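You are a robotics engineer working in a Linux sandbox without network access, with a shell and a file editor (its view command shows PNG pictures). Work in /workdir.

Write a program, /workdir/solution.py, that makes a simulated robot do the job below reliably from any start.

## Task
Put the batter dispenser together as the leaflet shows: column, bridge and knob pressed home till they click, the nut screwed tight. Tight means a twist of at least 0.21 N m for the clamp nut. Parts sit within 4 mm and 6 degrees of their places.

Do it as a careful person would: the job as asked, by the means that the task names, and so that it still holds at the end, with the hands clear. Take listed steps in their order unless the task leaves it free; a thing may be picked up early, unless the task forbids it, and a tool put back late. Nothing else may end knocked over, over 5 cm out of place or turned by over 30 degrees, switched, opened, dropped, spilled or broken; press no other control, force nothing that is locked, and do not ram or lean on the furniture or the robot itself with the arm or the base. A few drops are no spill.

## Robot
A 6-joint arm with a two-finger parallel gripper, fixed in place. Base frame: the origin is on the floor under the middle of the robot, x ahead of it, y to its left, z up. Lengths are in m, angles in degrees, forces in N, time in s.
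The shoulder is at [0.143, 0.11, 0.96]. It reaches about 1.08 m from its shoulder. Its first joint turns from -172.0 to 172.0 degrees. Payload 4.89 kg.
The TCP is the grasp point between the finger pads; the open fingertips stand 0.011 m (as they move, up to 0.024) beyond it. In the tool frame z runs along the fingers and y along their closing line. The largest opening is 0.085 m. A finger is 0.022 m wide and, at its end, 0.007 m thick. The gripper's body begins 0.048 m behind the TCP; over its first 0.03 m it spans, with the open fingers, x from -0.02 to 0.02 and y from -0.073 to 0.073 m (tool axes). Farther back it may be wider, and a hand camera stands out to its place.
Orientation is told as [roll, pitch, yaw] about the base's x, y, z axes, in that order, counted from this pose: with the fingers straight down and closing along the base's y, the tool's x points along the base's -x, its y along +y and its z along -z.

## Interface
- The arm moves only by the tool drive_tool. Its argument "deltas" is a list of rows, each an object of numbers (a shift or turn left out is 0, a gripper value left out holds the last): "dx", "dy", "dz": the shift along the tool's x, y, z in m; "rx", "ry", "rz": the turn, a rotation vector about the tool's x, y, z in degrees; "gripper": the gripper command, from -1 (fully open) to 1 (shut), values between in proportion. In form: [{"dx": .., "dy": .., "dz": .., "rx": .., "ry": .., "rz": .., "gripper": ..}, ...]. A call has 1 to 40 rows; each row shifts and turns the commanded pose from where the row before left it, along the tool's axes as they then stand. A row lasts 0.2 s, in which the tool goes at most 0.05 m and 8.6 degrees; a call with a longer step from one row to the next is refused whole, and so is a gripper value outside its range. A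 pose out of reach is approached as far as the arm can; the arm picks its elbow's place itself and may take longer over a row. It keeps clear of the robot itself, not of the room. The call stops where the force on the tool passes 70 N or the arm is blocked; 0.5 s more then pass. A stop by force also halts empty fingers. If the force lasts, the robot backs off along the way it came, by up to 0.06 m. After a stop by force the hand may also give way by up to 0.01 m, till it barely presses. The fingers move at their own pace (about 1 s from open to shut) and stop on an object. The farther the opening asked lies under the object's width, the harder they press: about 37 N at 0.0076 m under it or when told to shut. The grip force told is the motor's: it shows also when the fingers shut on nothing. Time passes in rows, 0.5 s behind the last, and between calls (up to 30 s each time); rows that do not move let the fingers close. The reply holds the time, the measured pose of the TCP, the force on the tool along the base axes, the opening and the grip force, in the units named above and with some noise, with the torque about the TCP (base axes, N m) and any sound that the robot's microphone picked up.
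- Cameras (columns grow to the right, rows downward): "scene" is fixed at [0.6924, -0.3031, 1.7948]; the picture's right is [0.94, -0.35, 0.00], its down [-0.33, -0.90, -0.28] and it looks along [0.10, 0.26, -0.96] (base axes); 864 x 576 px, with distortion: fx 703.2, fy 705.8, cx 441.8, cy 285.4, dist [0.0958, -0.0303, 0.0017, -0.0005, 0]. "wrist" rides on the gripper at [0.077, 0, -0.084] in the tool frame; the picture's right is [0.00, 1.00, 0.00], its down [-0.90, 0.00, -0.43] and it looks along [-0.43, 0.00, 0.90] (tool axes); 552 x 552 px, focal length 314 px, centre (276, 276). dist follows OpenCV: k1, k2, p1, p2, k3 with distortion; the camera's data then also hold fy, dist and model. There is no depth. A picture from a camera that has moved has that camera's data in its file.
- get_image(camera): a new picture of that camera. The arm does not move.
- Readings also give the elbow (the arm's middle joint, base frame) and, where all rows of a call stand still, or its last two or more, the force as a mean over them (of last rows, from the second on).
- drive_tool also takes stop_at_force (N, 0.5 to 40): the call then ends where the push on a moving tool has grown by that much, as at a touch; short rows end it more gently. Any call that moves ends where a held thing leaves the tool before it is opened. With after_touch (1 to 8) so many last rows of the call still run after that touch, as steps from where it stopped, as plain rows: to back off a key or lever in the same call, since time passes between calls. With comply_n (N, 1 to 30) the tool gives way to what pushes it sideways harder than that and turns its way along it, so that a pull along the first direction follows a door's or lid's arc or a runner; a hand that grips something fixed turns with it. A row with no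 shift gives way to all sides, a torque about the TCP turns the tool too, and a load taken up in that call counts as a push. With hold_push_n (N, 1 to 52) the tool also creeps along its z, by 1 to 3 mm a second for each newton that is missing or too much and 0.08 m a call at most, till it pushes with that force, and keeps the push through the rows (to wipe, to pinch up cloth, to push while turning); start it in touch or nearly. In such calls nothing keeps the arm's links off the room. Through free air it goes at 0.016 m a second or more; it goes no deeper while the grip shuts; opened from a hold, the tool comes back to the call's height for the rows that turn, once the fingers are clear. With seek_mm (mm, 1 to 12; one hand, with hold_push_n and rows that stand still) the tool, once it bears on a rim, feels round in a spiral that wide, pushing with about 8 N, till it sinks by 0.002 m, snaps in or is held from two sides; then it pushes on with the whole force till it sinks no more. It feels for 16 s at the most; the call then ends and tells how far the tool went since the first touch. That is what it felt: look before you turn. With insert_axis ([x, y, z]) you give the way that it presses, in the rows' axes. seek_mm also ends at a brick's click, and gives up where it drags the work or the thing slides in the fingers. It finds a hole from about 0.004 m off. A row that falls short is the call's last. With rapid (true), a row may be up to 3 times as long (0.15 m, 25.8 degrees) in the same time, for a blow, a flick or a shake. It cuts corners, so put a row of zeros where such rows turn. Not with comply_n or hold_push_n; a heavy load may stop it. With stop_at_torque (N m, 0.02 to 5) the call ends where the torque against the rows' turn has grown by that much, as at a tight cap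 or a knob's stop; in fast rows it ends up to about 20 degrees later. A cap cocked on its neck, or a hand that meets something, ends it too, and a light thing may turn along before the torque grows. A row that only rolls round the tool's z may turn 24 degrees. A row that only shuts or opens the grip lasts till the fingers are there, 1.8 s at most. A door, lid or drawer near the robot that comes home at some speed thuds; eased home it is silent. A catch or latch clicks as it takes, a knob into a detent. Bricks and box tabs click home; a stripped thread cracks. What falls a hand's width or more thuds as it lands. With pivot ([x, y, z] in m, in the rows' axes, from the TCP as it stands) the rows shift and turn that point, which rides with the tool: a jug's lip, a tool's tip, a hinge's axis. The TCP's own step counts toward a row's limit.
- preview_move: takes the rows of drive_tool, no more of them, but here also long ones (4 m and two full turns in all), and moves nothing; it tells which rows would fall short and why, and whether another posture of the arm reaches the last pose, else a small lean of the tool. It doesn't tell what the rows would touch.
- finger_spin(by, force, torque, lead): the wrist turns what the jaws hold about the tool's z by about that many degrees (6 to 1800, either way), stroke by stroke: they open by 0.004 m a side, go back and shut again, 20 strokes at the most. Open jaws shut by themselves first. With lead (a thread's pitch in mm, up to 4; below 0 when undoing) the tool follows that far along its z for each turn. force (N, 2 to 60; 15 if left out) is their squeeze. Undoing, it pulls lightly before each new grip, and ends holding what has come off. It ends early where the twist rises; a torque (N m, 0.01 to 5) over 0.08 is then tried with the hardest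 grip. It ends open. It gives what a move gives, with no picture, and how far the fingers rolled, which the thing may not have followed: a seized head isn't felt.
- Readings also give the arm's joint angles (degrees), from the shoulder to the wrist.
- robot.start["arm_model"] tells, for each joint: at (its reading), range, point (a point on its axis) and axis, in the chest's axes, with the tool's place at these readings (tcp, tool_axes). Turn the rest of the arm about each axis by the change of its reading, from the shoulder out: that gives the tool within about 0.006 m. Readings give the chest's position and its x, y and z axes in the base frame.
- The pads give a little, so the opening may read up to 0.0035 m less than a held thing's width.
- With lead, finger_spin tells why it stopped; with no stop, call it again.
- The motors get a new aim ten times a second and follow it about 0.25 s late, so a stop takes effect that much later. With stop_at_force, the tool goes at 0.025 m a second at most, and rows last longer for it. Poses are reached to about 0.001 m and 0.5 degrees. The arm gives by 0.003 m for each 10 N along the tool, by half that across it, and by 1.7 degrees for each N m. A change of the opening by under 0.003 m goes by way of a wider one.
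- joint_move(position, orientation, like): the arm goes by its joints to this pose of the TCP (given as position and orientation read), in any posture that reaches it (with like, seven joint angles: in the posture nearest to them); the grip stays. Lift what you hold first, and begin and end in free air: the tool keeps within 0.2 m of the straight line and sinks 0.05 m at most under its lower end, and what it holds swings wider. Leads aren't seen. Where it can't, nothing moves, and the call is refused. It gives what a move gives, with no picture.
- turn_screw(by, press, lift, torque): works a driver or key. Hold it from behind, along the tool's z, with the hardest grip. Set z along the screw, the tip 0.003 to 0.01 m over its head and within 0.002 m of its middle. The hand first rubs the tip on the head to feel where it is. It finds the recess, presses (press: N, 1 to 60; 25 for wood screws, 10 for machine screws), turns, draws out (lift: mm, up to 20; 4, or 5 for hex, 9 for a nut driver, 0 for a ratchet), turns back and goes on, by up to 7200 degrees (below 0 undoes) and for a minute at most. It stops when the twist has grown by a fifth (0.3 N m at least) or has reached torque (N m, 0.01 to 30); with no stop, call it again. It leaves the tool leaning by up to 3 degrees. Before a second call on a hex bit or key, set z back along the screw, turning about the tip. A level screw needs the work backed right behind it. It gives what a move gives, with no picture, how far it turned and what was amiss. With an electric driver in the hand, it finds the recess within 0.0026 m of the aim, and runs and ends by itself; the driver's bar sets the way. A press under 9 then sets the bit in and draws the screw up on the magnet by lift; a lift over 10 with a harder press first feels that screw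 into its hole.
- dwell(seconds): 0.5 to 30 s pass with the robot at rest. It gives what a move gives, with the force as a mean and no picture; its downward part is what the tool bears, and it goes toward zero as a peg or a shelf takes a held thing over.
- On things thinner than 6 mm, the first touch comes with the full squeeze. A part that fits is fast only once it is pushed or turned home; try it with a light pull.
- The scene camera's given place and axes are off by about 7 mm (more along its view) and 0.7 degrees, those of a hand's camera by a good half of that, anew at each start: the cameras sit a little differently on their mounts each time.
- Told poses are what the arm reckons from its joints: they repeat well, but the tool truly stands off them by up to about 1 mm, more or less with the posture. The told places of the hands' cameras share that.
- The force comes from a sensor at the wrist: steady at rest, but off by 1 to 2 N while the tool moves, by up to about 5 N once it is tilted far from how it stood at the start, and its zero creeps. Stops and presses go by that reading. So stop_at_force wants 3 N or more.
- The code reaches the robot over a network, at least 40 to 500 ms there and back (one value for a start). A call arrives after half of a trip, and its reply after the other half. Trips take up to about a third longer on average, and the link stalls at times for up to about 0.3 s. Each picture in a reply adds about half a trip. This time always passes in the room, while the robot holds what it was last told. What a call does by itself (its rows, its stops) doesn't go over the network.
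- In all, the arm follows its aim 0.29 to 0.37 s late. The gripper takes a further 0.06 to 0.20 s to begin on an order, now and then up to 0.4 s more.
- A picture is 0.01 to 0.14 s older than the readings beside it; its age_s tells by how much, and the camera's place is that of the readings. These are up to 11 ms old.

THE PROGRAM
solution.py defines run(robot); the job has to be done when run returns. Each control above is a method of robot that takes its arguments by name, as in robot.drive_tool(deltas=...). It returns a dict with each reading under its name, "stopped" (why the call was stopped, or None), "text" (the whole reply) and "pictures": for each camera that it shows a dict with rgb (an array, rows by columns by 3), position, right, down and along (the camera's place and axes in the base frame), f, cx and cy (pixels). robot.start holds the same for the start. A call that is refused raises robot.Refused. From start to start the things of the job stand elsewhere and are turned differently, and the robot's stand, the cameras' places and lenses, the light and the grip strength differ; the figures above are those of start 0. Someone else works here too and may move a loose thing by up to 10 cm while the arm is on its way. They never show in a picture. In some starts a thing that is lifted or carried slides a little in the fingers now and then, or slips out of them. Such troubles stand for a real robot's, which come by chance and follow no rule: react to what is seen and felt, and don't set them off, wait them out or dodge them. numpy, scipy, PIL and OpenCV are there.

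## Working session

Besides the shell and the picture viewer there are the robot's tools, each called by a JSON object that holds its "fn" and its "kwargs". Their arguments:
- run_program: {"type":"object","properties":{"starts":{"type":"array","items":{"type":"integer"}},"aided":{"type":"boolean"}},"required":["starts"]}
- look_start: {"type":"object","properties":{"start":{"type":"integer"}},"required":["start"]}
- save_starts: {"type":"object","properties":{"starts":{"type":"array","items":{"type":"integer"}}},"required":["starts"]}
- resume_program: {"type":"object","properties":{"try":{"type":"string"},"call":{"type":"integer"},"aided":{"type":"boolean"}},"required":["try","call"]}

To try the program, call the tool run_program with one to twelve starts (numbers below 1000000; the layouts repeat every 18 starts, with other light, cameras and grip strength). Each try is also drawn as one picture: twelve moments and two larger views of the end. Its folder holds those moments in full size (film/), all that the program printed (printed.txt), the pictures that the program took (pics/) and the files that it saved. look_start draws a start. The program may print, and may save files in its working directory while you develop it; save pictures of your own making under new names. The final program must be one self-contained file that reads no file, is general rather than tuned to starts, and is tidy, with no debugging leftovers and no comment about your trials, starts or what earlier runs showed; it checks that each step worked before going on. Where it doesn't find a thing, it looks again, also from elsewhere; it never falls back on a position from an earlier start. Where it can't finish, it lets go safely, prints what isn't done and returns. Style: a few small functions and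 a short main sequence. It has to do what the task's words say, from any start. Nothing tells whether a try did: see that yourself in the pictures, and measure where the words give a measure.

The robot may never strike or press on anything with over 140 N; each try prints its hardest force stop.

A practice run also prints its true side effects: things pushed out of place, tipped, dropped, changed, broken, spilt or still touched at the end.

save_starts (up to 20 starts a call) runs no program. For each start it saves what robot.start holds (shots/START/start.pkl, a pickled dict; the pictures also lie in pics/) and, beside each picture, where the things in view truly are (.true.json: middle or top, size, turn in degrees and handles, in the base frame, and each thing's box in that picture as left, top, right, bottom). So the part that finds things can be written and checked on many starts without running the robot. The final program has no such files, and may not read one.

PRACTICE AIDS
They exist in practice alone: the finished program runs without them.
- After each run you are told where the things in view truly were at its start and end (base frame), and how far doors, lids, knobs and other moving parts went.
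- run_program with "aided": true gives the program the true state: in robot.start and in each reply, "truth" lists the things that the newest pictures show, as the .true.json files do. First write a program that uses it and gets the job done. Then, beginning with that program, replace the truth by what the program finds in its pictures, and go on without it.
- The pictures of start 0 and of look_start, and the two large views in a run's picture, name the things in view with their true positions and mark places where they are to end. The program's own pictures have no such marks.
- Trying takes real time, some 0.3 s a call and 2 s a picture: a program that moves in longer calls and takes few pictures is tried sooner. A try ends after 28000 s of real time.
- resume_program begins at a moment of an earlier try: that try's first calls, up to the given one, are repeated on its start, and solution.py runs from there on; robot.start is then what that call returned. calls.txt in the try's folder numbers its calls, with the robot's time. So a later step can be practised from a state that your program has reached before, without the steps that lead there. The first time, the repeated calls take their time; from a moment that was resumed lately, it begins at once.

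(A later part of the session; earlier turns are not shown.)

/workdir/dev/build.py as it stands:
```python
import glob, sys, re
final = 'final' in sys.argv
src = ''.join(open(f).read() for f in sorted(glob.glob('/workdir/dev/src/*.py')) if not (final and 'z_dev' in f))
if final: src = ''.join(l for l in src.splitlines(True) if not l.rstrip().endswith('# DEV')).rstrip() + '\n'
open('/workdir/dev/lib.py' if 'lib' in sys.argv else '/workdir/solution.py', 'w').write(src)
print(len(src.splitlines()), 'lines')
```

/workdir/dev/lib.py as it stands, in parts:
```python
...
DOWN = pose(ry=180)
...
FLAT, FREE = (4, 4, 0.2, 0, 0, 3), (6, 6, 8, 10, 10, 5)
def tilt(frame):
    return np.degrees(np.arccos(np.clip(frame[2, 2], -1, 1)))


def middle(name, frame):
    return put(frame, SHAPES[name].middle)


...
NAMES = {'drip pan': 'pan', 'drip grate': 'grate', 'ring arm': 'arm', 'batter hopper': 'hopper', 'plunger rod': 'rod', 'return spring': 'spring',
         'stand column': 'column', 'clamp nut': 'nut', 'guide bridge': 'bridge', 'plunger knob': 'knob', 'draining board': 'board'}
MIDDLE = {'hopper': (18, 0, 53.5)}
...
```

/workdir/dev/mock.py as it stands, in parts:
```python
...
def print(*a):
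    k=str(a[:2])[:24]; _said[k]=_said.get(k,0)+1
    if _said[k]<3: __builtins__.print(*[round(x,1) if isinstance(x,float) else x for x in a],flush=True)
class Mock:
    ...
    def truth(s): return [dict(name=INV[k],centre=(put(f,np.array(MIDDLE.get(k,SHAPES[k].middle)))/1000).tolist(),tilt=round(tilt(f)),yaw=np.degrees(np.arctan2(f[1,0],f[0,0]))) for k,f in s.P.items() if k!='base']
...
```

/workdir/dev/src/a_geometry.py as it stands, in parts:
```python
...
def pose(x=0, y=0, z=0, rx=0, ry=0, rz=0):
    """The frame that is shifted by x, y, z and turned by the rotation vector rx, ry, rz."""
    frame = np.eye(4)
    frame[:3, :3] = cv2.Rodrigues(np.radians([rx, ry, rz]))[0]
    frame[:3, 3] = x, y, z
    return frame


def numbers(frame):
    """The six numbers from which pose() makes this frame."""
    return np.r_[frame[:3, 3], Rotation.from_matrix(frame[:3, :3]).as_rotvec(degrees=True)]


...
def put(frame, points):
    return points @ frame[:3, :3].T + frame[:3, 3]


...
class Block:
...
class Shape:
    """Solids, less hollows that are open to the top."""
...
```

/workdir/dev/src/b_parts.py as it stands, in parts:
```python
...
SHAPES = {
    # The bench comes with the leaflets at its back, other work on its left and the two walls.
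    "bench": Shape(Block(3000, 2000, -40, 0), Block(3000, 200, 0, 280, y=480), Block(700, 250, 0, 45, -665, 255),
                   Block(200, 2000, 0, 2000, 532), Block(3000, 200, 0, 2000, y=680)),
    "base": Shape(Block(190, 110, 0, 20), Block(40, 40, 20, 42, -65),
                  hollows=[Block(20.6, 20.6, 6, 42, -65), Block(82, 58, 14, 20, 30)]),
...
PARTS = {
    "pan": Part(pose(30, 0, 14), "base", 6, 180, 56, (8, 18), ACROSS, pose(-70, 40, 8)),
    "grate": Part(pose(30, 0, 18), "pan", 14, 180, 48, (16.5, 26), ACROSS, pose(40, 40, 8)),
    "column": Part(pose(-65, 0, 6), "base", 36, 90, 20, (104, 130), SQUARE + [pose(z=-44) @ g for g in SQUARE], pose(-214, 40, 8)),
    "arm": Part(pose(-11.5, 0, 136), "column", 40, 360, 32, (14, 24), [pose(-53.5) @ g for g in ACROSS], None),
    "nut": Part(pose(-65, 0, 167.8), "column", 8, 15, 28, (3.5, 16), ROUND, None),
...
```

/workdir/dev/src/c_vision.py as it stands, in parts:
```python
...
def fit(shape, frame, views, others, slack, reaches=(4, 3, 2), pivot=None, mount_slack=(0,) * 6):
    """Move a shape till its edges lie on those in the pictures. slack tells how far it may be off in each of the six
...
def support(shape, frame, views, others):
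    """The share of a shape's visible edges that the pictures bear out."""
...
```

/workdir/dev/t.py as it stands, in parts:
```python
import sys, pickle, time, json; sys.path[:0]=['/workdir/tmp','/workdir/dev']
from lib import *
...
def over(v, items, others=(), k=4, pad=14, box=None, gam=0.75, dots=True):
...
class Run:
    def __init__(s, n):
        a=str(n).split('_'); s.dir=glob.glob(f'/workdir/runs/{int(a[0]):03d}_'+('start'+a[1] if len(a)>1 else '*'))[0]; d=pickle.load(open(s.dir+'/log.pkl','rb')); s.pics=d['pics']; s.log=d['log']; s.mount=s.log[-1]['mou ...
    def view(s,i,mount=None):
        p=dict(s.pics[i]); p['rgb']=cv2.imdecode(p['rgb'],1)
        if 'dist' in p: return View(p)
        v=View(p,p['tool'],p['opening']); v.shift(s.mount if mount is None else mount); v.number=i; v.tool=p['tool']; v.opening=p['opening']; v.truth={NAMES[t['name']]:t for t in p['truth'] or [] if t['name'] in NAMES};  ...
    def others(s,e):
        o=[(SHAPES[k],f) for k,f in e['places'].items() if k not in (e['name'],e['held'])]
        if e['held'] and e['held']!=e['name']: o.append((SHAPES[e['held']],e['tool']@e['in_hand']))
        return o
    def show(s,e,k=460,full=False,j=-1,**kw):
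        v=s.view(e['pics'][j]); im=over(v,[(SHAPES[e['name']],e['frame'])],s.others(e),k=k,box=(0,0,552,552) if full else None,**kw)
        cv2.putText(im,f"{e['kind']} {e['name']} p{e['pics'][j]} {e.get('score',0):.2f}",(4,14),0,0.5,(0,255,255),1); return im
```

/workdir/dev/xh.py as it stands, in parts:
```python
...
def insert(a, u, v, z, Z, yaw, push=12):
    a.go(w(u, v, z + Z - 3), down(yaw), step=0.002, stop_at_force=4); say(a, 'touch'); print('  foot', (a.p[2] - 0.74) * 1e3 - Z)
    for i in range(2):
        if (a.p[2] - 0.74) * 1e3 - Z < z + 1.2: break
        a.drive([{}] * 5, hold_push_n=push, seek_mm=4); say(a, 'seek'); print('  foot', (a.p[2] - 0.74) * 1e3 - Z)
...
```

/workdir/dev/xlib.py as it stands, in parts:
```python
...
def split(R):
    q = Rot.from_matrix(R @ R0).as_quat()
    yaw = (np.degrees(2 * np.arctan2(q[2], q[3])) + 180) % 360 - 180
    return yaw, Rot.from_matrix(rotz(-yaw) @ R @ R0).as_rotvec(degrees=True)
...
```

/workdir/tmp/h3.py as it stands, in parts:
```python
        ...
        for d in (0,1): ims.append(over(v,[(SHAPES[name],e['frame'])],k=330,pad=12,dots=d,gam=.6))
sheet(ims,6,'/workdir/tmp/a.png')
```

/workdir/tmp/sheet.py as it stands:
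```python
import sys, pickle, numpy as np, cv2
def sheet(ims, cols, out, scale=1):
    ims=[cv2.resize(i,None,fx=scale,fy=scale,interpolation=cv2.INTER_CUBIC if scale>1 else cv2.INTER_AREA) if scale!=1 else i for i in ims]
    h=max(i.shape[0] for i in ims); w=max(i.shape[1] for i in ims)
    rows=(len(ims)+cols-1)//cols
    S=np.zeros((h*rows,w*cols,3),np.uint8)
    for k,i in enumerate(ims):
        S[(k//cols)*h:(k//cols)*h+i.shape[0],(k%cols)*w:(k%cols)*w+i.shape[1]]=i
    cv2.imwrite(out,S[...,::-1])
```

```bash
cd /workdir && for s in 0 3 4 8 10; do echo "== $s"; grep -B6 -A9 "grip spring" runs/020_start$s/log.txt | head -n 16 | grep -v "sits spring \[ *-\?[0-9][0-9]\|there spring\|likeness" | cut -c1-140; done
```

```text
== 0
[1070 #360 p78] sits rod [-0.1  0.6  0.0] 0.0
[1082 #365 p80] seen rod 0.83 0.83/0.81 [ 0.0  0.2 -0.0  0.0  0.0 -6.0] err [ 0.7 -0.3 -0.7] tilt 0/0
[1082 #365 p80] sits rod [-0.1  0.8 -0.0] 0.0
[1095 #370 p82] seen spring 0.67 0.67/0.68 [ 1.1  1.6 -0.1  0.0  0.0 -6.0] err [ 0.9 -0.4 -0.8] tilt 0/0
[1111 #377 p83] grip spring 20 36.9 [-0.2  0.1 -0.0  0.1  0.2 -0.2] lean 0.0 
[1120 #381 p85] held spring 0.6 0.62 0.64 [ 0.0 -0.0  0.0  0.0  0.0  0.0] err [ 0.5 -0.6 -1.1] tilt 0/0
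[1120 #381 p85] there rod 0.41 [-0.0  0.0]
[1135 #385 p85] touch spring [-0.4 -0.4 -0.4] F [0.2 0.2 1.3] M [-3.0  1.0  2.0] o 20 stop
[1152 #392 p87] seen spring 0.35 0.35/0.37 [ 0.9  3.3 -0.0  0.0  0.0 -2.0] err [ 1.7  3.1 -0.7] tilt 0/0
[1152 #392 p87] sits spring [ 0.0  3.4 -0.0] 0.0
[1164 #397 p89] seen rod 0.77 0.77/0.76 [-0.1 -0.1  0.0  0.0  0.0 -2.0] err [ 0.6 -0.4 -0.7] tilt 0/0
[1177 #402 p91] seen bridge 0.66 of24  err [ 0.4 -0.3 -1.5] tilt 0/0
[1177 #402 p91] sits bridge [-168.2 -137.9 -216.3] 0.13
== 3
[962 #353 p76] sits rod [0.6 0.2 0.0] 0.0
[974 #358 p78] seen rod 0.62 0.62/0.64 [ 0.1 -0.1 -0.0  0.0  0.0 -0.0] err [-0.2  1.2 -0.3] tilt 0/0
[974 #358 p78] sits rod [ 0.5  0.4 -0.0] 0.0
[989 #363 p80] seen spring 0.65 0.65/0.63 [-0.3  0.6 -0.1  0.0  0.0  0.0] err [-0.0  1.3 -0.2] tilt 0/0
[1005 #370 p81] grip spring 19 40.1 [-0.2  0.2  0.4  0.2 -0.1 -0.3] lean 28.0 
[1015 #374 p83] held spring 0.34 0.74 0.74 [-0.9 -0.1  0.2 -0.0 -0.0  0.1] err [-0.0  0.1 -0.0] tilt 0/1
[1015 #374 p83] there rod 0.21 [-1.0  0.1]
[1030 #378 p83] HEARD pop -> 0
[1030 #378 p83] touch spring [ 0.5 -0.1 -0.9] F [ 0.3 -2.2  1.4] M [16.0 -4.0  8.0] o 19 
[1048 #385 p85] seen spring 0.49 0.49/0.48 [ 0.4 -1.8 -0.0  0.0  0.0 -4.0] err [-0.4  2.6  1.7] tilt 0/1
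[1048 #385 p85] sits spring [ 1.8 -0.6 -0.0] 0.0
[1063 #388 p85] HEARD snap -> 1
[1063 #388 p85] press column  [ 0.3 -0.3 24.6] F [ 0.9 -0.9  1.1] M [14.0  8.0  2.0] o 0 stop
== 4
[938 #363 p77] press column  [ 0.2  7.5 25.7] F [0.9 1.2 0.5] M [-17.0  12.0   1.0] o 0 stop
[958 #371 p79] seen rod 0.69 0.69 [ 1.1 -1.6  1.6  0.4  1.0 -1.5] err [ 1.4  1.2 -1.3] tilt 0/0
[958 #371 p79] sits rod [ 1.2  1.9 -0.1] 0.22
[971 #376 p81] seen spring 0.68 0.68/0.67 [-0.0 -0.2 -0.1  0.0  0.0  6.0] err [ 0.9  1.0 -0.9] tilt 0/0
[988 #383 p82] grip spring 19 22.7 [ 0.7 -0.3 -0.3  0.1  0.4 -0.3] lean 21.0 
[999 #387 p84] SLID spring 0.49 0.47 0.62 [ -9.0   0.3  14.6  -0.1 -13.8   0.0] err [ -1.4  -1.4 -18.5] tilt 14/0
[1004 #389 p85] SLID spring 0.42 0.51 0.6 [-4.1  0.0 11.8  0.0 -4.4 -0.1] err [  1.5   2.6 -29.9] tilt 4/14
[1007 #391 p86] held spring 0.43 0.51 0.54 [ 0.9 -0.3 -0.7  0.2 -1.1  0.0] err [  2.3   4.5 -28.2] tilt 1/19
[1007 #391 p86] there rod 0.27 [-1.3  3.8]
[1007 #391 p86] there base 0.15 [-1.4  1.4]
[1016 #394 p86] touch spring [-0.7  0.1 40.9] F [ 2.2  0.1 -1.0] M [-5.0 24.0 20.0] o 19 stop
[1016 #395 p87] held spring 0.5 0.58 0.63 [-0.4  0.2  0.0 -0.1  0.5 -0.2] err [  3.3   5.0 -28.6] tilt 0/19
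[1019 #396 p87] push spring [ 0.0 -0.0 40.3] F [ 0.9  0.5 -0.7] M [-13.0  12.0   9.0] o 19 stop
== 8
[874 #363 p78] sits rod [ 0.7 -0.4 -0.1] 0.0
[887 #368 p80] seen spring 0.58 0.58 [-0.5 -2.3  1.4 -5.1  4.7 -1.1] err [  1.4   0.7 -12.7] tilt 19/0
[908 #376 p83] seen spring 0.64 0.64 [-1.5  2.6 -0.7  2.2  3.3 -5.6] err [  0.8   2.2 -14.0] tilt 17/0
[924 #383 p84] grip spring 19 23.0 [ 0.2 -0.2 -0.1 -0.4  0.1 -0.1] lean 4.92 
[938 #388 p86] held spring 0.41 0.45 0.48 [-0.0  0.0  0.0  0.0 -0.0 -0.0] err [  3.7  -6.7 -15.7] tilt 0/16
[938 #388 p86] there rod 0.55 [-0.8  0.6]
[945 #391 p86] touch spring [ 0.1 -0.6 51.4] F [-1.2 -0.4 -0.2] M [ 11.0 -12.0   6.0] o 19 stop
[945 #392 p87] SLID spring 0.4 0.43 0.5 [ 0.0 -0.3  4.7 -0.0 32.4 -0.1] err [  7.3 -11.3 -19.0] tilt 32/16
[954 #393 p87] push spring [  8.5 -14.9  -6.2] F [-1.4 -0.3 -0.1] M [  3.0 -17.0   6.0] o 19 
[970 #400 p89] seen spring 0.6 0.60/0.58 [-0.5 -0.5 -0.0  0.0  0.0 -4.0] err [1.2 1.0 0.4] tilt 0/0
[970 #400 p89] sits spring [ 0.3  0.7 -0.0] 0.0
[981 #405 p91] seen rod 0.78 0.78/0.77 [-0.6  0.1 -0.0  0.0  0.0  2.0] err [0.7 0.9 0.3] tilt 0/0
== 10
[1044 #376 p82] sits rod [ 0.6 -2.3 -2.1] 1.23
[1057 #381 p84] seen rod 0.65 0.65 [-0.1  0.1  0.5  0.0 -0.0 -1.3] err [-0.2  2.3  0.0] tilt 1/1
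[1057 #381 p84] sits rod [ 0.5 -2.2 -1.6] 1.21
[1071 #386 p86] seen spring 0.57 0.57/0.62 [0.1 0.0 0.0 0.0 0.0 6.0] err [-0.3  1.9 -0.7] tilt 0/0
[1092 #393 p87] grip spring 19 20.8 [-0.5  0.2 -0.3  0.5  0.2 -0.3] lean 28.0 
[1102 #397 p89] held spring 0.65 0.65 0.65 [ 0.0 -0.0 -0.0 -0.0  0.0 -0.0] err [-0.5  0.8 -1.0] tilt 0/1
[1102 #397 p89] there rod 0.26 [0.0 0.0]
[1117 #401 p89] HEARD snap -> 2
[1117 #401 p89] touch spring [ 1.2  0.4 -1.1] F [ 0.3  0.0 -0.2] M [0.0 5.0 3.0] o 19 stop
[1136 #408 p91] seen spring 0.59 0.48/0.59 [-0.6  2.4 -1.9 -0.6  0.8 -7.0] err [-0.2  1.6 -2.3] tilt 1/0
[1136 #408 p91] sits spring [-1.0  2.4 -1.9] 0.99
[1149 #413 p93] seen rod 0.64 0.64 [-0.6  0.6  1.0 -0.2 -1.1 -5.0] err [-0.2  2.1 -1.0] tilt 0/0
[1163 #418 p95] seen bridge 0.66 0.66/0.65 [-0.1 -0.0 -0.1  0.0  0.0 -0.0] err [ 0.0  1.8 -0.3] tilt 0/0
```

```bash
cd /workdir && cat > tmp/pp.py <<'E'
import sys; sys.path.insert(0,'/workdir/dev')
from t import *
# usage: pp.py run:pics run:pics ... [size cols]  -> raw pictures
nums=[int(x) for x in sys.argv[1:] if x.isdigit()]; k=nums[0] if nums else 400; cols=nums[1] if len(nums)>1 else 4
ims=[]
for a in sys.argv[1:]:
    if ':' not in a: continue
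    n,ps=a.split(':'); r=Run(n)
    for i in map(int,ps.split(',')):
        im=cv2.imdecode(r.pics[i]['rgb'],1)
        if 'crop' in sys.argv: im=im[200:552,100:452]
        im=cv2.resize((255*(im/255)**.75).astype(np.uint8),(k,k),interpolation=cv2.INTER_AREA if k<len(im) else cv2.INTER_CUBIC); cv2.putText(im,f'{n} p{i}',(4,14),0,0.5,(0,255,255),1); ims.append(im)
sheet(ims,cols,'/workdir/tmp/a.png')
E
python dev/build.py lib && python tmp/pp.py 20_13:85,86 20_12:98,99 20_4:83,84 20_9:44,45 20_11:74,75 20_10:14,16 400 4
```

```text
1278 lines
```

View /workdir/tmp/a.png

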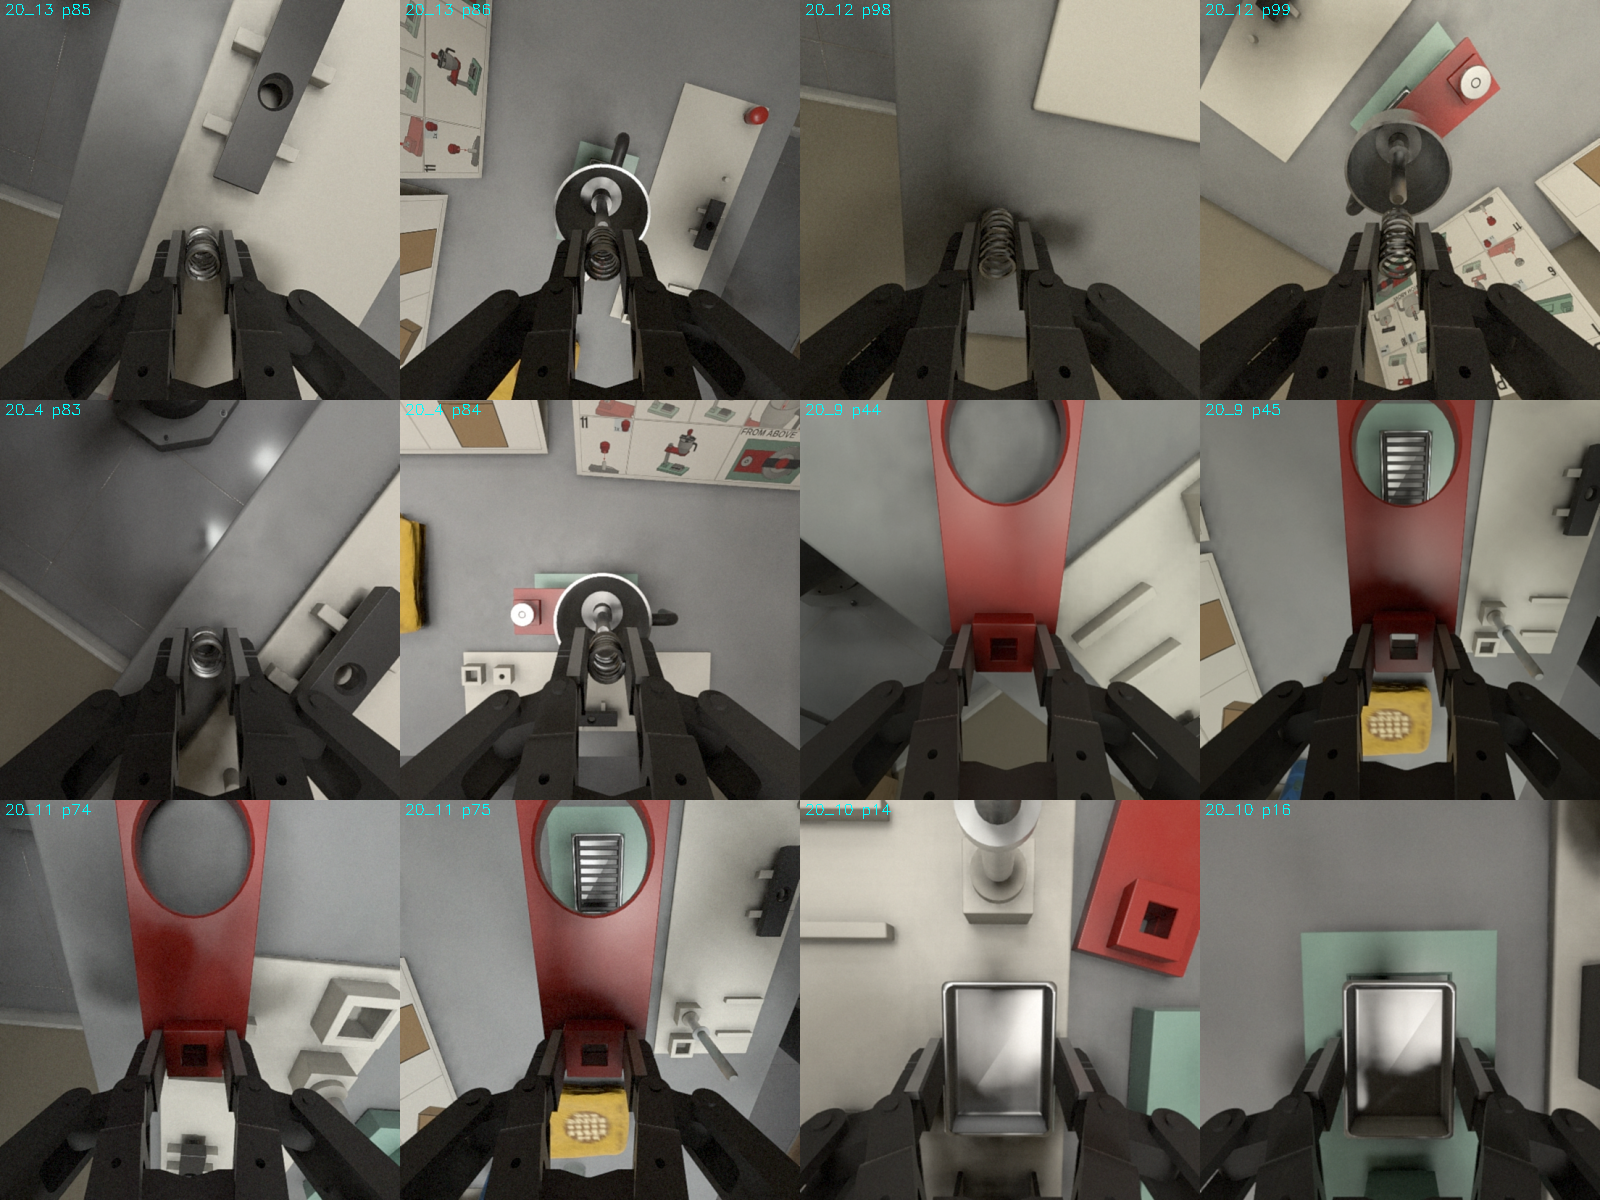

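```bash
cd /workdir && cat > tmp/a1.py <<'E'
import sys; sys.path.insert(0,'/workdir/dev')
from t import *
ims=[]
for n,ps in (('20_9',(44,45,46)),('20_11',(74,75))):
    r=Run(n); e=[e for e in r.log if e['kind']=='likeness' and e['name']=='arm'][0]
    for p in ps:
        v=r.view(p); f=v.tool@e['in_hand']; t=v.truth['arm']
        print(n,p,numbers(v.tool@DOWN), np.array(t['centre'])*1000-put(f,SHAPES['arm'].middle), t['tilt'], r.pics[p].get('age_s'), {k:t[k] for k in t if k not in('name','centre')})
        ims.append(over(v,[(SHAPES['arm'],f)],k=1.3,box=(120,0,432,420)))
sheet(ims,5,'/workdir/tmp/a.png')
E
python tmp/a1.py | cut -c1-260
```

```text
20_9 44 [424.00 113.40 781.20   8.66  -7.76 -84.55] [ 0.17 -0.15  0.81] 11 0.106 {'size': [0.147, 0.06, 0.024], 'yaw': 95.0, 'tilt': 11, 'foot_top_z': [0.74, 0.775]}
20_9 45 [746.20 188.70 980.70  -0.22  -0.19 135.20] [-0.26  0.97 -6.25] 7 0.105 {'size': [0.147, 0.06, 0.024], 'yaw': -45.0, 'tilt': 7, 'foot_top_z': [0.927, 0.97]}
20_9 46 [747.00 188.40 937.90   0.69  -0.00 135.70] [-1.07  0.88 -9.89] 12 0.078 {'size': [0.147, 0.06, 0.024], 'yaw': -44.0, 'tilt': 12, 'foot_top_z': [0.874, 0.929]}
20_11 74 [630.50 190.30 796.40  -3.81  -7.52 -39.90] [ 1.11 -1.16 -0.46] 9 0.034 {'size': [0.147, 0.06, 0.024], 'yaw': 140.0, 'tilt': 9, 'foot_top_z': [0.74, 0.786]}
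20_11 75 [887.90 261.00 978.30  -0.02   0.28 134.70] [-0.04 -0.34 -0.73] 1 0.033 {'size': [0.147, 0.06, 0.024], 'yaw': -45.0, 'tilt': 1, 'foot_top_z': [0.94, 0.965]}
```

View /workdir/tmp/a.png

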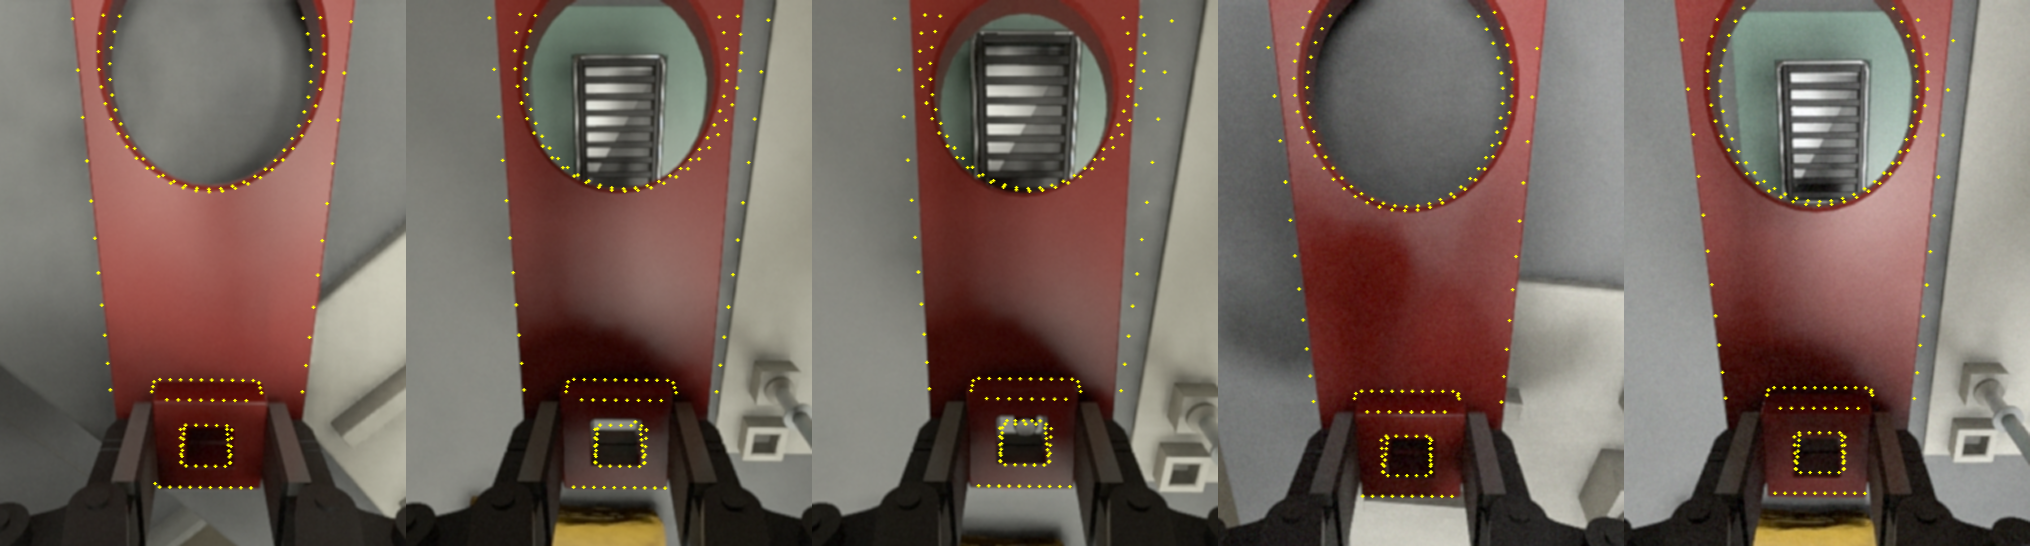

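```bash
cd /workdir && cat > tmp/a2.py <<'E'
import sys; sys.path.insert(0,'/workdir/dev')
from t import *
import os,re
np.set_printoptions(precision=1)
for d in sorted(glob.glob('/workdir/runs/0[12][078]_start*')):
    if not os.path.exists(d+'/log.pkl'): continue
    n=os.path.basename(d); n=f"{int(n[:3])}_{n.split('start')[1]}"
    try: r=Run(n)
    except Exception as ex: print(n,'x'); continue
    last=None; out=[]
    for e in r.log:
        if e['kind']=='seen' and e['name']==last: last=None
        if e['kind']=='held' and e['name']!=last:
            last=e['name']; t=e['truth'].get(last)
            if not t: continue
            f=e['tool']@e['in_hand']; d=np.array(t['centre'])*1000-put(f,np.array(MIDDLE.get(last,SHAPES[last].middle)))
            if abs(d[2])>2.6 or abs(t['tilt']-tilt(f))>2.5: out.append(f"{last}{d} t{t['tilt']}/{tilt(f):.0f}")
            elif last=='arm': out.append(f"(arm {d[2]:.1f} t{t['tilt']})")
    print(n,' '.join(out))
E
python tmp/a2.py
```

```text
17_10 pan[ 0.1 -0.5 -3.4] t0/0 grate[ 2.0 -2.3 -3.9] t0/0 column[-0.5 -1.8 -3.0] t1/0
17_5 column[  0.6   0.0 -20.2] t0/0 (arm -0.8 t0)
17_7 (arm -1.0 t1)
18_0 (arm -0.9 t1) rod[-2.3  1.3  4.9] t0/0
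18_1 (arm 0.3 t1)
18_10 (arm 0.4 t1) (arm 0.2 t1)
18_11 grate[ 3.3 -4.3  1.4] t4/0 arm[ 1.6 -1.5 -4.9] t7/0 nut[ 0.9 -1.2  3.4] t39/0 spring[ 1.2 -0.8 -9.1] t0/0
18_12 (arm 0.8 t1)
18_13 (arm 0.7 t0)
18_2 (arm 0.2 t2)
18_3 column[  1.1  -1.4 -13.7] t1/0 (arm 1.5 t0) bridge[ 0.4  0.3 -2.6] t2/0
18_4 (arm -0.0 t0)
18_6 (arm 0.1 t0)
18_8 (arm -0.4 t1)
18_9 (arm 0.8 t0) (arm 1.2 t0) (arm 1.2 t0)
20_0 (arm 0.6 t0) rod[-0.5 -0.1  4.3] t0/0
20_10 pan[-1.3  0.0  3.0] t2/0 (arm 0.7 t0) (arm -0.2 t0)
20_11 (arm -0.7 t1)
20_12 (arm 0.0 t0)
20_13 column[-0.6 -0.1  7.9] t1/0 (arm 0.1 t1)
20_2 
20_3 (arm -0.4 t0)
20_4 (arm 0.3 t0) spring[1.0 1.0 1.1] t179/0 spring[1.2 0.3 0.9] t179/0
20_5 
20_6 
20_8 arm[-1.0  0.4 -3.7] t3/0 spring[-3.7  6.7 15.7] t16/0
20_9 arm[-0.3  1.0 -6.3] t7/0
```

```bash
cd /workdir && echo == 10; sed -n '/grip pan/,/grip grate/p' runs/020_start10/log.txt | cut -c1-135; grep -n "HEARD\|press\|SCREWED\|tighten" runs/020_start10/log.txt | cut -c1-150; echo == 0;  grep "hopper\|handle" runs/020_start0/log.txt | cut -c1-135
```

```text
== 10
[131 #35 p13] grip pan 56 20.5 [-0.3 -0.3 -0.4  0.0  0.1 -0.3] lean 19.14 
[131 #36 p14] likeness pan 448 err [-1.2  1.8 -2.8] tilt 2/0
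[143 #39 p15] held pan 0.25 0.31 0.35 [ 0.6  0.2 -0.4  0.1 -0.4 -0.3] err [ 1.3 -0.4 -2.3] tilt 0/2
[143 #39 p15] there base 0.44 [-0.7 -0.7]
[150 #42 p15] touch pan [-0.3 -0.1  4.7] F [-0.4 -0.1 -2.5] M [-8.0 -9.0  1.0] o 56 stop
[150 #43 p16] SLID pan 0.26 0.28 0.39 [-6.2 -0.0 10.2 -0.0 14.4 -0.3] err [  1.8  -0.4 -13.9] tilt 14/0
[169 #50 p18] seen pan 0.6 0.60/0.64 [ 1.7 -1.2 -0.2  0.0  0.0 -0.9] err [ 0.4  2.9 -3.7] tilt 0/4
[169 #50 p18] sits pan [-0.4  2.0 -0.2] 0.9
[181 #55 p20] seen pan 0.62 0.62/0.62 [-0.1  0.3 -0.2  0.0  0.0 -0.4] err [ 0.2  2.6 -3.9] tilt 0/4
[181 #55 p20] sits pan [-0.6  1.8 -0.4] 1.27
[195 #60 p22] seen grate 0.83 0.83/0.83 [ 0.2  0.3 -0.6  0.0  0.0  0.5] err [-0.4  2.0 -1.1] tilt 0/0
[195 #60 p22] sits grate [ -87.6 -104.6  -10.5] 0.02
[202 #63 p23] there grate 0.59 [ 1.4 -0.0]
[211 #67 p23] grip grate 48 21.0 [ 0.2  0.2 -0.3  0.1  0.1 -0.3] lean 21.0 
52:[312 #108 p35] HEARD snap -> 1
54:[314 #109 p35] HEARD pop -> 0
57:[348 #118 p37] HEARD snap -> 1
58:[348 #118 p37] press column  [ 2.9  4.9 26.2] F [-1.1  1.1 11.3] M [-12.0  10.0  -2.0] o 0 
112:[835 #289 p63] HEARD pop -> 0
115:[855 #306 p64] tighten [0, 3, 7, 14, 12, 15, 15, 24, 22, 30] (30, 159)
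116:[864 #310 p64] SCREWED 18 grip 21.0 torques [(30, 159)]
126:[932 #337 p71] HEARD snap -> 2
140:[1025 #369 p80] HEARD pop -> 1
153:[1117 #401 p89] HEARD snap -> 2
172:[1200 #432 p98] HEARD snap -> 3
184:[1282 #463 p107] HEARD snap -> 4
== 0
[59 #18 p8] seen hopper 0.18 0.18/0.19 [-8.8 -1.8 -0.2  0.0  0.0 -6.9] err [-40.0  31.5  -0.3] tilt 0/0
[59 #18 p8] seen hopper 0.61 of23  err [ 0.6 -1.2 -0.1] tilt 0/0
[876 #307 p64] seen hopper 0.58 of23  err [ 1.0 -0.5  0.1] tilt 0/0
[876 #307 p64] handle 0.30@-46 0.29@-45 0.05@66 0.04@-6 true -45.0
[876 #307 p64] sits hopper [  -9.8 -185.4 -117.7] 1.05
[913 #310 p65] there hopper 0.39 [ 0.0 -1.4]
[921 #314 p65] grip hopper 4 34.6 [ 0.1 -0.2  0.2  0.2 -0.4  0.1] lean 0.0 
[921 #315 p66] likeness hopper 438 err [-1.1 -1.3 -0.3] tilt 1/1
[928 #318 p67] held hopper 0.83 0.87 0.87 [ 0.2 -0.1 -0.5 -0.3 -0.0  0.1] err [-1.0 -1.7  0.2] tilt 0/1
[938 #321 p67] touch hopper [-0.3 -0.7  1.4] F [ 0.0  1.2 -1.7] M [11.0  1.0  0.0] o 4 stop
[957 #328 p69] seen hopper 0.72 0.72/0.73 [0.9 0.4 0.4 0.0 0.0 3.3] err [ 1.2 -0.9  0.2] tilt 0/0
[957 #328 p69] handle 0.35@-42 0.33@-43 0.10@103 0.05@97 true -42.0
[957 #328 p69] sits hopper [1.6 0.3 0.4] 3.34
[968 #333 p71] seen hopper 0.65 0.65/0.66 [ 0.1 -0.2  0.3  0.0  0.0 -0.0] err [ 1.2 -1.2  0.5] tilt 0/0
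[968 #333 p71] sits hopper [1.5 0.1 0.7] 3.29
[1035 #349 p76] there hopper 0.61 [ 0.0 -0.0]
```

```bash
cd /workdir && cat > tmp/a3.py <<'E'
import sys; sys.path.insert(0,'/workdir/dev')
from t import *
import os
for n in sys.argv[2:]:
    r=Run(n); last=None; out=[]
    for i,p in enumerate(r.pics):
        for t in p['truth'] or []:
            if NAMES.get(t['name'])==sys.argv[1]:
                k=(round(t['yaw']),t['tilt'],round(t['centre'][2]*1000))
                if k!=last: out.append(f"p{i}:{k}".replace(' ',''))
                last=k
    print(n,' '.join(out))
E
python tmp/a3.py hopper 20_0 20_3 20_4 20_8 20_10 20_12 20_13 18_1 18_4 18_9 18_13 | cut -c1-330; sed -n '/grip rod/,$p' runs/020_start0/log.txt | grep "grip\|touch\|push\|seek\|HEARD\|press" | cut -c1-130
```

```text
20_0 p0:(-45,0,801) p66:(-43,1,802) p67:(-41,1,995) p68:(-42,0,919) p95:(-40,1,917) p97:(-39,0,919)
20_3 p0:(-45,0,801) p64:(-44,0,802) p65:(-43,1,995) p66:(-44,1,917) p68:(-44,0,919) p84:(-44,1,917) p86:(-45,0,919) p95:(-44,0,919) p106:(-44,2,920) p107:(-46,1,917) p109:(-46,0,919) p110:(-46,1,917) p116:(-45,0,919)
20_4 p0:(-45,0,801) p65:(-46,1,802) p66:(-46,1,995) p67:(-46,0,919) p76:(-46,1,917) p78:(-45,0,919)
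20_8 p0:(-45,0,801) p64:(-43,1,802) p65:(-44,1,994) p66:(-43,0,919) p97:(-44,0,919) p106:(-45,0,919)
20_10 p0:(-45,0,801) p70:(-45,1,802) p71:(-44,1,997) p72:(-43,0,919) p81:(-44,1,917) p90:(-44,0,919)
20_12 p0:(-45,0,801) p80:(-43,0,802) p81:(-43,0,995) p82:(-44,0,919) p102:(-42,0,919) p105:(-43,1,917)
20_13 p0:(-45,0,801) p67:(-46,0,802) p68:(-45,0,995) p69:(-46,1,917) p71:(-47,0,919)
18_1 p0:(-45,0,801) p85:(-46,1,993) p86:(-47,0,919) p88:(-46,1,995) p89:(-45,0,919)
18_4 p0:(-45,0,801) p69:(-47,0,801) p73:(-46,1,995) p74:(-46,1,940) p75:(-41,1,917) p77:(-45,1,994) p78:(-45,0,919) p83:(-46,0,919)
18_9 p0:(-45,0,801) p41:(-43,1,993) p42:(-43,0,919) p45:(-43,1,917) p46:(-44,0,919)
18_13 p0:(-45,0,801) p71:(-41,1,995) p72:(-41,0,919)
[1027 #345 p74] grip rod 12 36.9 [ 0.3  0.2  0.1 -0.1 -0.1  0.4] lean 0.0 
[1052 #353 p76] touch rod [ 0.3  0.7 -3.6] F [0.3 0.2 0.8] M [-5.0  2.0  2.0] o 12 stop
[1111 #377 p83] grip spring 20 36.9 [-0.2  0.1 -0.0  0.1  0.2 -0.2] lean 0.0 
[1135 #385 p85] touch spring [-0.4 -0.4 -0.4] F [0.2 0.2 1.3] M [-3.0  1.0  2.0] o 20 stop
[1207 #409 p92] grip bridge 26 36.4 [ 0.2  0.5 -0.0 -0.0 -0.2 -0.4] lean 0.0 
[1225 #416 p94] HEARD pop, snap -> 1
[1225 #416 p94] touch bridge [ 1.2  0.1 -2.3] F [1.4 0.3 0.1] M [-2.0 -9.0  1.0] o 26 stop
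[1227 #417 p94] push bridge [ 0.5 -0.1 -0.9] F [ 1.0  0.3 -0.3] M [-9.0 -3.0  3.0] o 26 stop
[1258 #427 p96] HEARD snap -> 2
[1258 #427 p96] press column  [-0.4 -0.6 24.6] F [ 0.2 -0.2  1.9] M [3.0 4.0 2.0] o 0 stop
[1311 #447 p101] grip knob 30 37.2 [-0.4 -0.5 -0.7 -0.1 -0.1  0.2] lean 14.0 
[1327 #454 p103] HEARD snap -> 3
[1327 #454 p103] touch knob [ 0.4 -0.2  0.3] F [0.3 0.5 0.7] M [11.0  3.0  3.0] o 30 stop
```

```bash
cd /workdir && cat > tmp/a4.py <<'E'
import sys; sys.path.insert(0,'/workdir/dev')
from t import *
ims=[]
for n,name in (('20_2','pan'),('20_5','grate'),('20_0','spring')):
    r=Run(n); es=[e for e in r.log if e['name']==name and e['kind'] in('seen','likeness','held') and len(e['pics'])<3]
    seen=[e for e in es if e['kind']=='seen']; lk=[e for e in es if e['kind']=='likeness'][0]; h=[e for e in es if e['kind']=='held'][0]
    pre=[e for e in seen if e['call']<lk['call']][-1]; post=[e for e in seen if e['call']>lk['call']][0]
    ims.append(r.show(pre,480,j=0,pad=8)); ims.append(r.show(lk,480,pad=8)); h=dict(h,frame=h['tool']@h['in_hand']); ims.append(r.show(h,480,pad=8,dots=False))
    ims.append(r.show(dict(post,frame=post['places'][name]),480,j=0,pad=8))
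sheet(ims,4,'/workdir/tmp/a.png')
E
python tmp/a4.py
```

```text
(no output)
```

View /workdir/tmp/a.png

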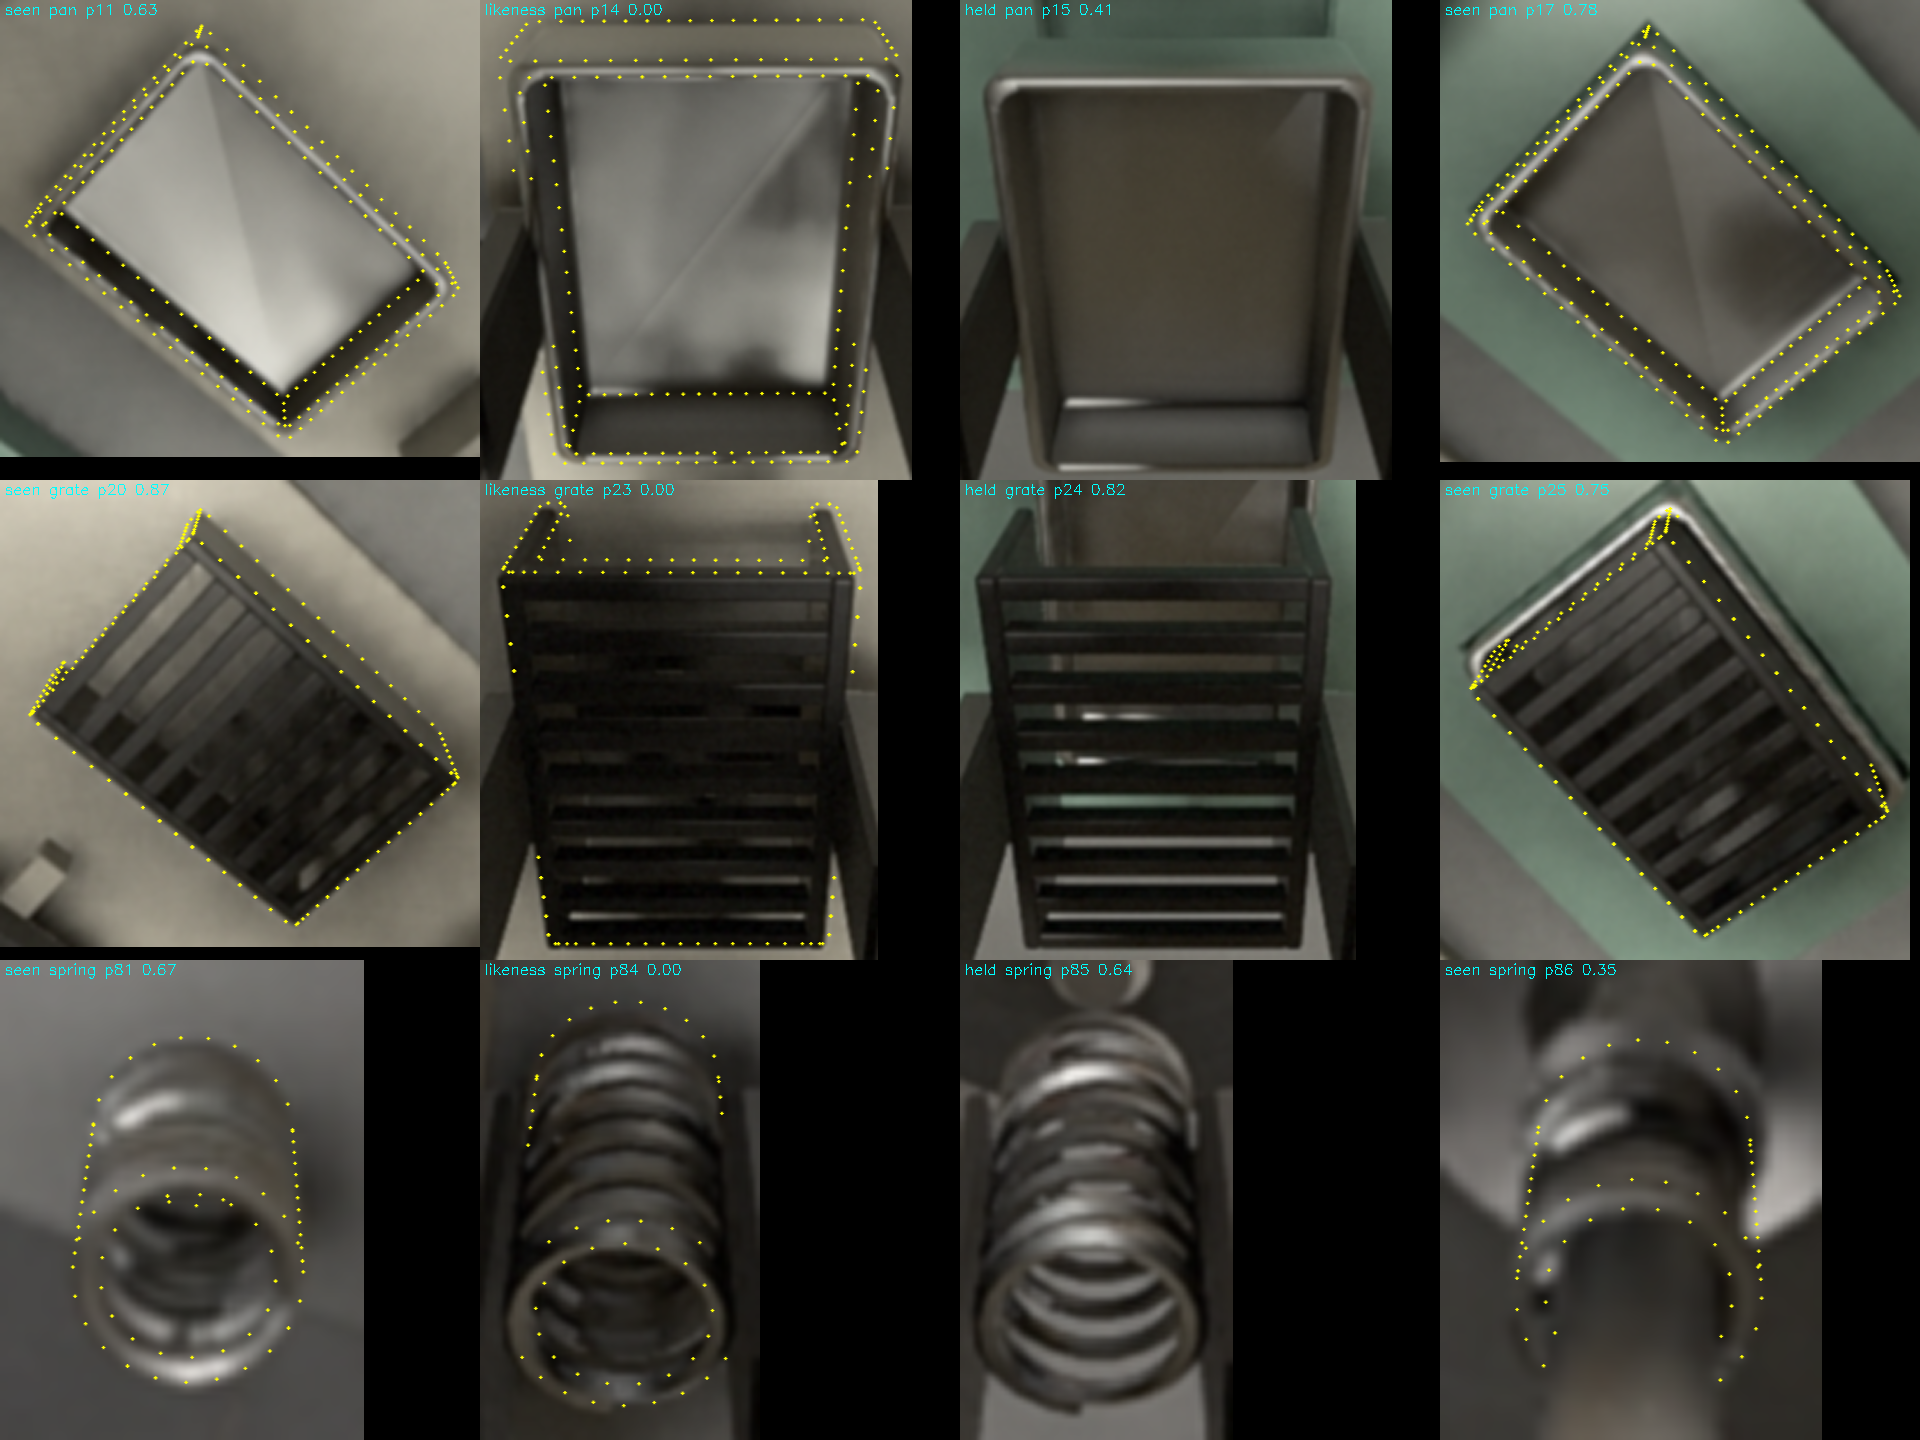

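```bash
cd /workdir
cat > tmp/m1.py <<'E'
import sys; sys.path.insert(0,'/workdir/dev')
from t import *
np.set_printoptions(precision=2)
def data(name, runs):
    out=[]
    for n in runs:
        r=Run(n); k=0; got=set()
        for e in r.log:
            if e['name']!=name: continue
            t=e['truth'].get(name)
            if not t or t['tilt']>1: continue
            if e['kind']=='seen' and len(e['pics'])==2:
                on='seat' if t['centre'][2]>(.76 if name=='pan' else .768) else 'home'
                if on in got: continue
                got.add(on); f=(e['places']['base']@PARTS[name].seat if on=='seat' else e['places']['board']@PARTS[name].home)
                if norm(middle(name,f)-np.array(t['centre'])*1000)>4: continue
                out.append((on,f,[r.view(i) for i in e['pics']],r.others(e)))
    return out
if __name__=='__main__':
    D=data('pan',[f'20_{s}' for s in (0,2,3,4,5,6,8,9,12,13)])
    def mk(p): return Shape(Block(p[0],p[1],0,p[2]),hollows=[Block(p[3],p[4],p[5],p[2])])
    def ev(p,free=False):
        s=mk(p); sc=[]; dz=[]
        for on,f,vs,o in D:
            g=fit(s,f,vs,o,FLAT,(4,3,2),pose(*middle('pan',f)))[0]; sc.append(support(s,g,vs,o))
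            if free:
                h=fit(s,g,vs,o,FREE,(9,6,4,3,2),pose(*middle('pan',f)))[0]; dz.append((numbers(inv(g)@h)[2],tilt(h),support(s,h,vs,o)-sc[-1]))
        return (np.mean(sc),np.array(dz).T) if free else np.mean(sc)
    p=np.array([80,56,18,75,51,4.]); best=ev(p); print(len(D),best)
    for step in (1,.5):
        for i in (0,1,3,4,2,5):
            for sg in (-1,1):
                while True:
                    q=p.copy(); q[i]+=sg*step; s=ev(q)
                    if s>best+.002: best,p=s,q
                    else: break
        print(p,best,flush=True)
    print(ev(p,True))
E
OMP_NUM_THREADS=1 timeout 570 python tmp/m1.py
```

```text
18 0.6241591957735143
[79.00 55.00 18.00 75.00 51.00  1.00] 0.7782161272920105
[79.00 55.00 18.00 75.50 51.00  0.50] 0.7866431105189474
(np.float64(0.7866431105189474), array([[-0.31, -0.26,  0.03, -0.27, -0.10, -0.43, -0.24, -0.06, -0.43,  0.07, -0.69, -0.14, -0.36, -0.07, -0.25, -0.01, -0.30, -0.16],
       [ 0.57,  0.99,  0.60,  1.06,  0.67,  0.89,  1.08,  0.79,  0.94,  0.58,  1.45,  1.34,  0.81,  1.08,  0.65,  0.66,  0.82,  0.64],
       [-0.02,  0.01, -0.00,  0.01,  0.01,  0.00,  0.01, -0.02,  0.01,  0.01,  0.16,  0.01, -0.00, -0.04,  0.01, -0.00,  0.02, -0.01]]))
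```

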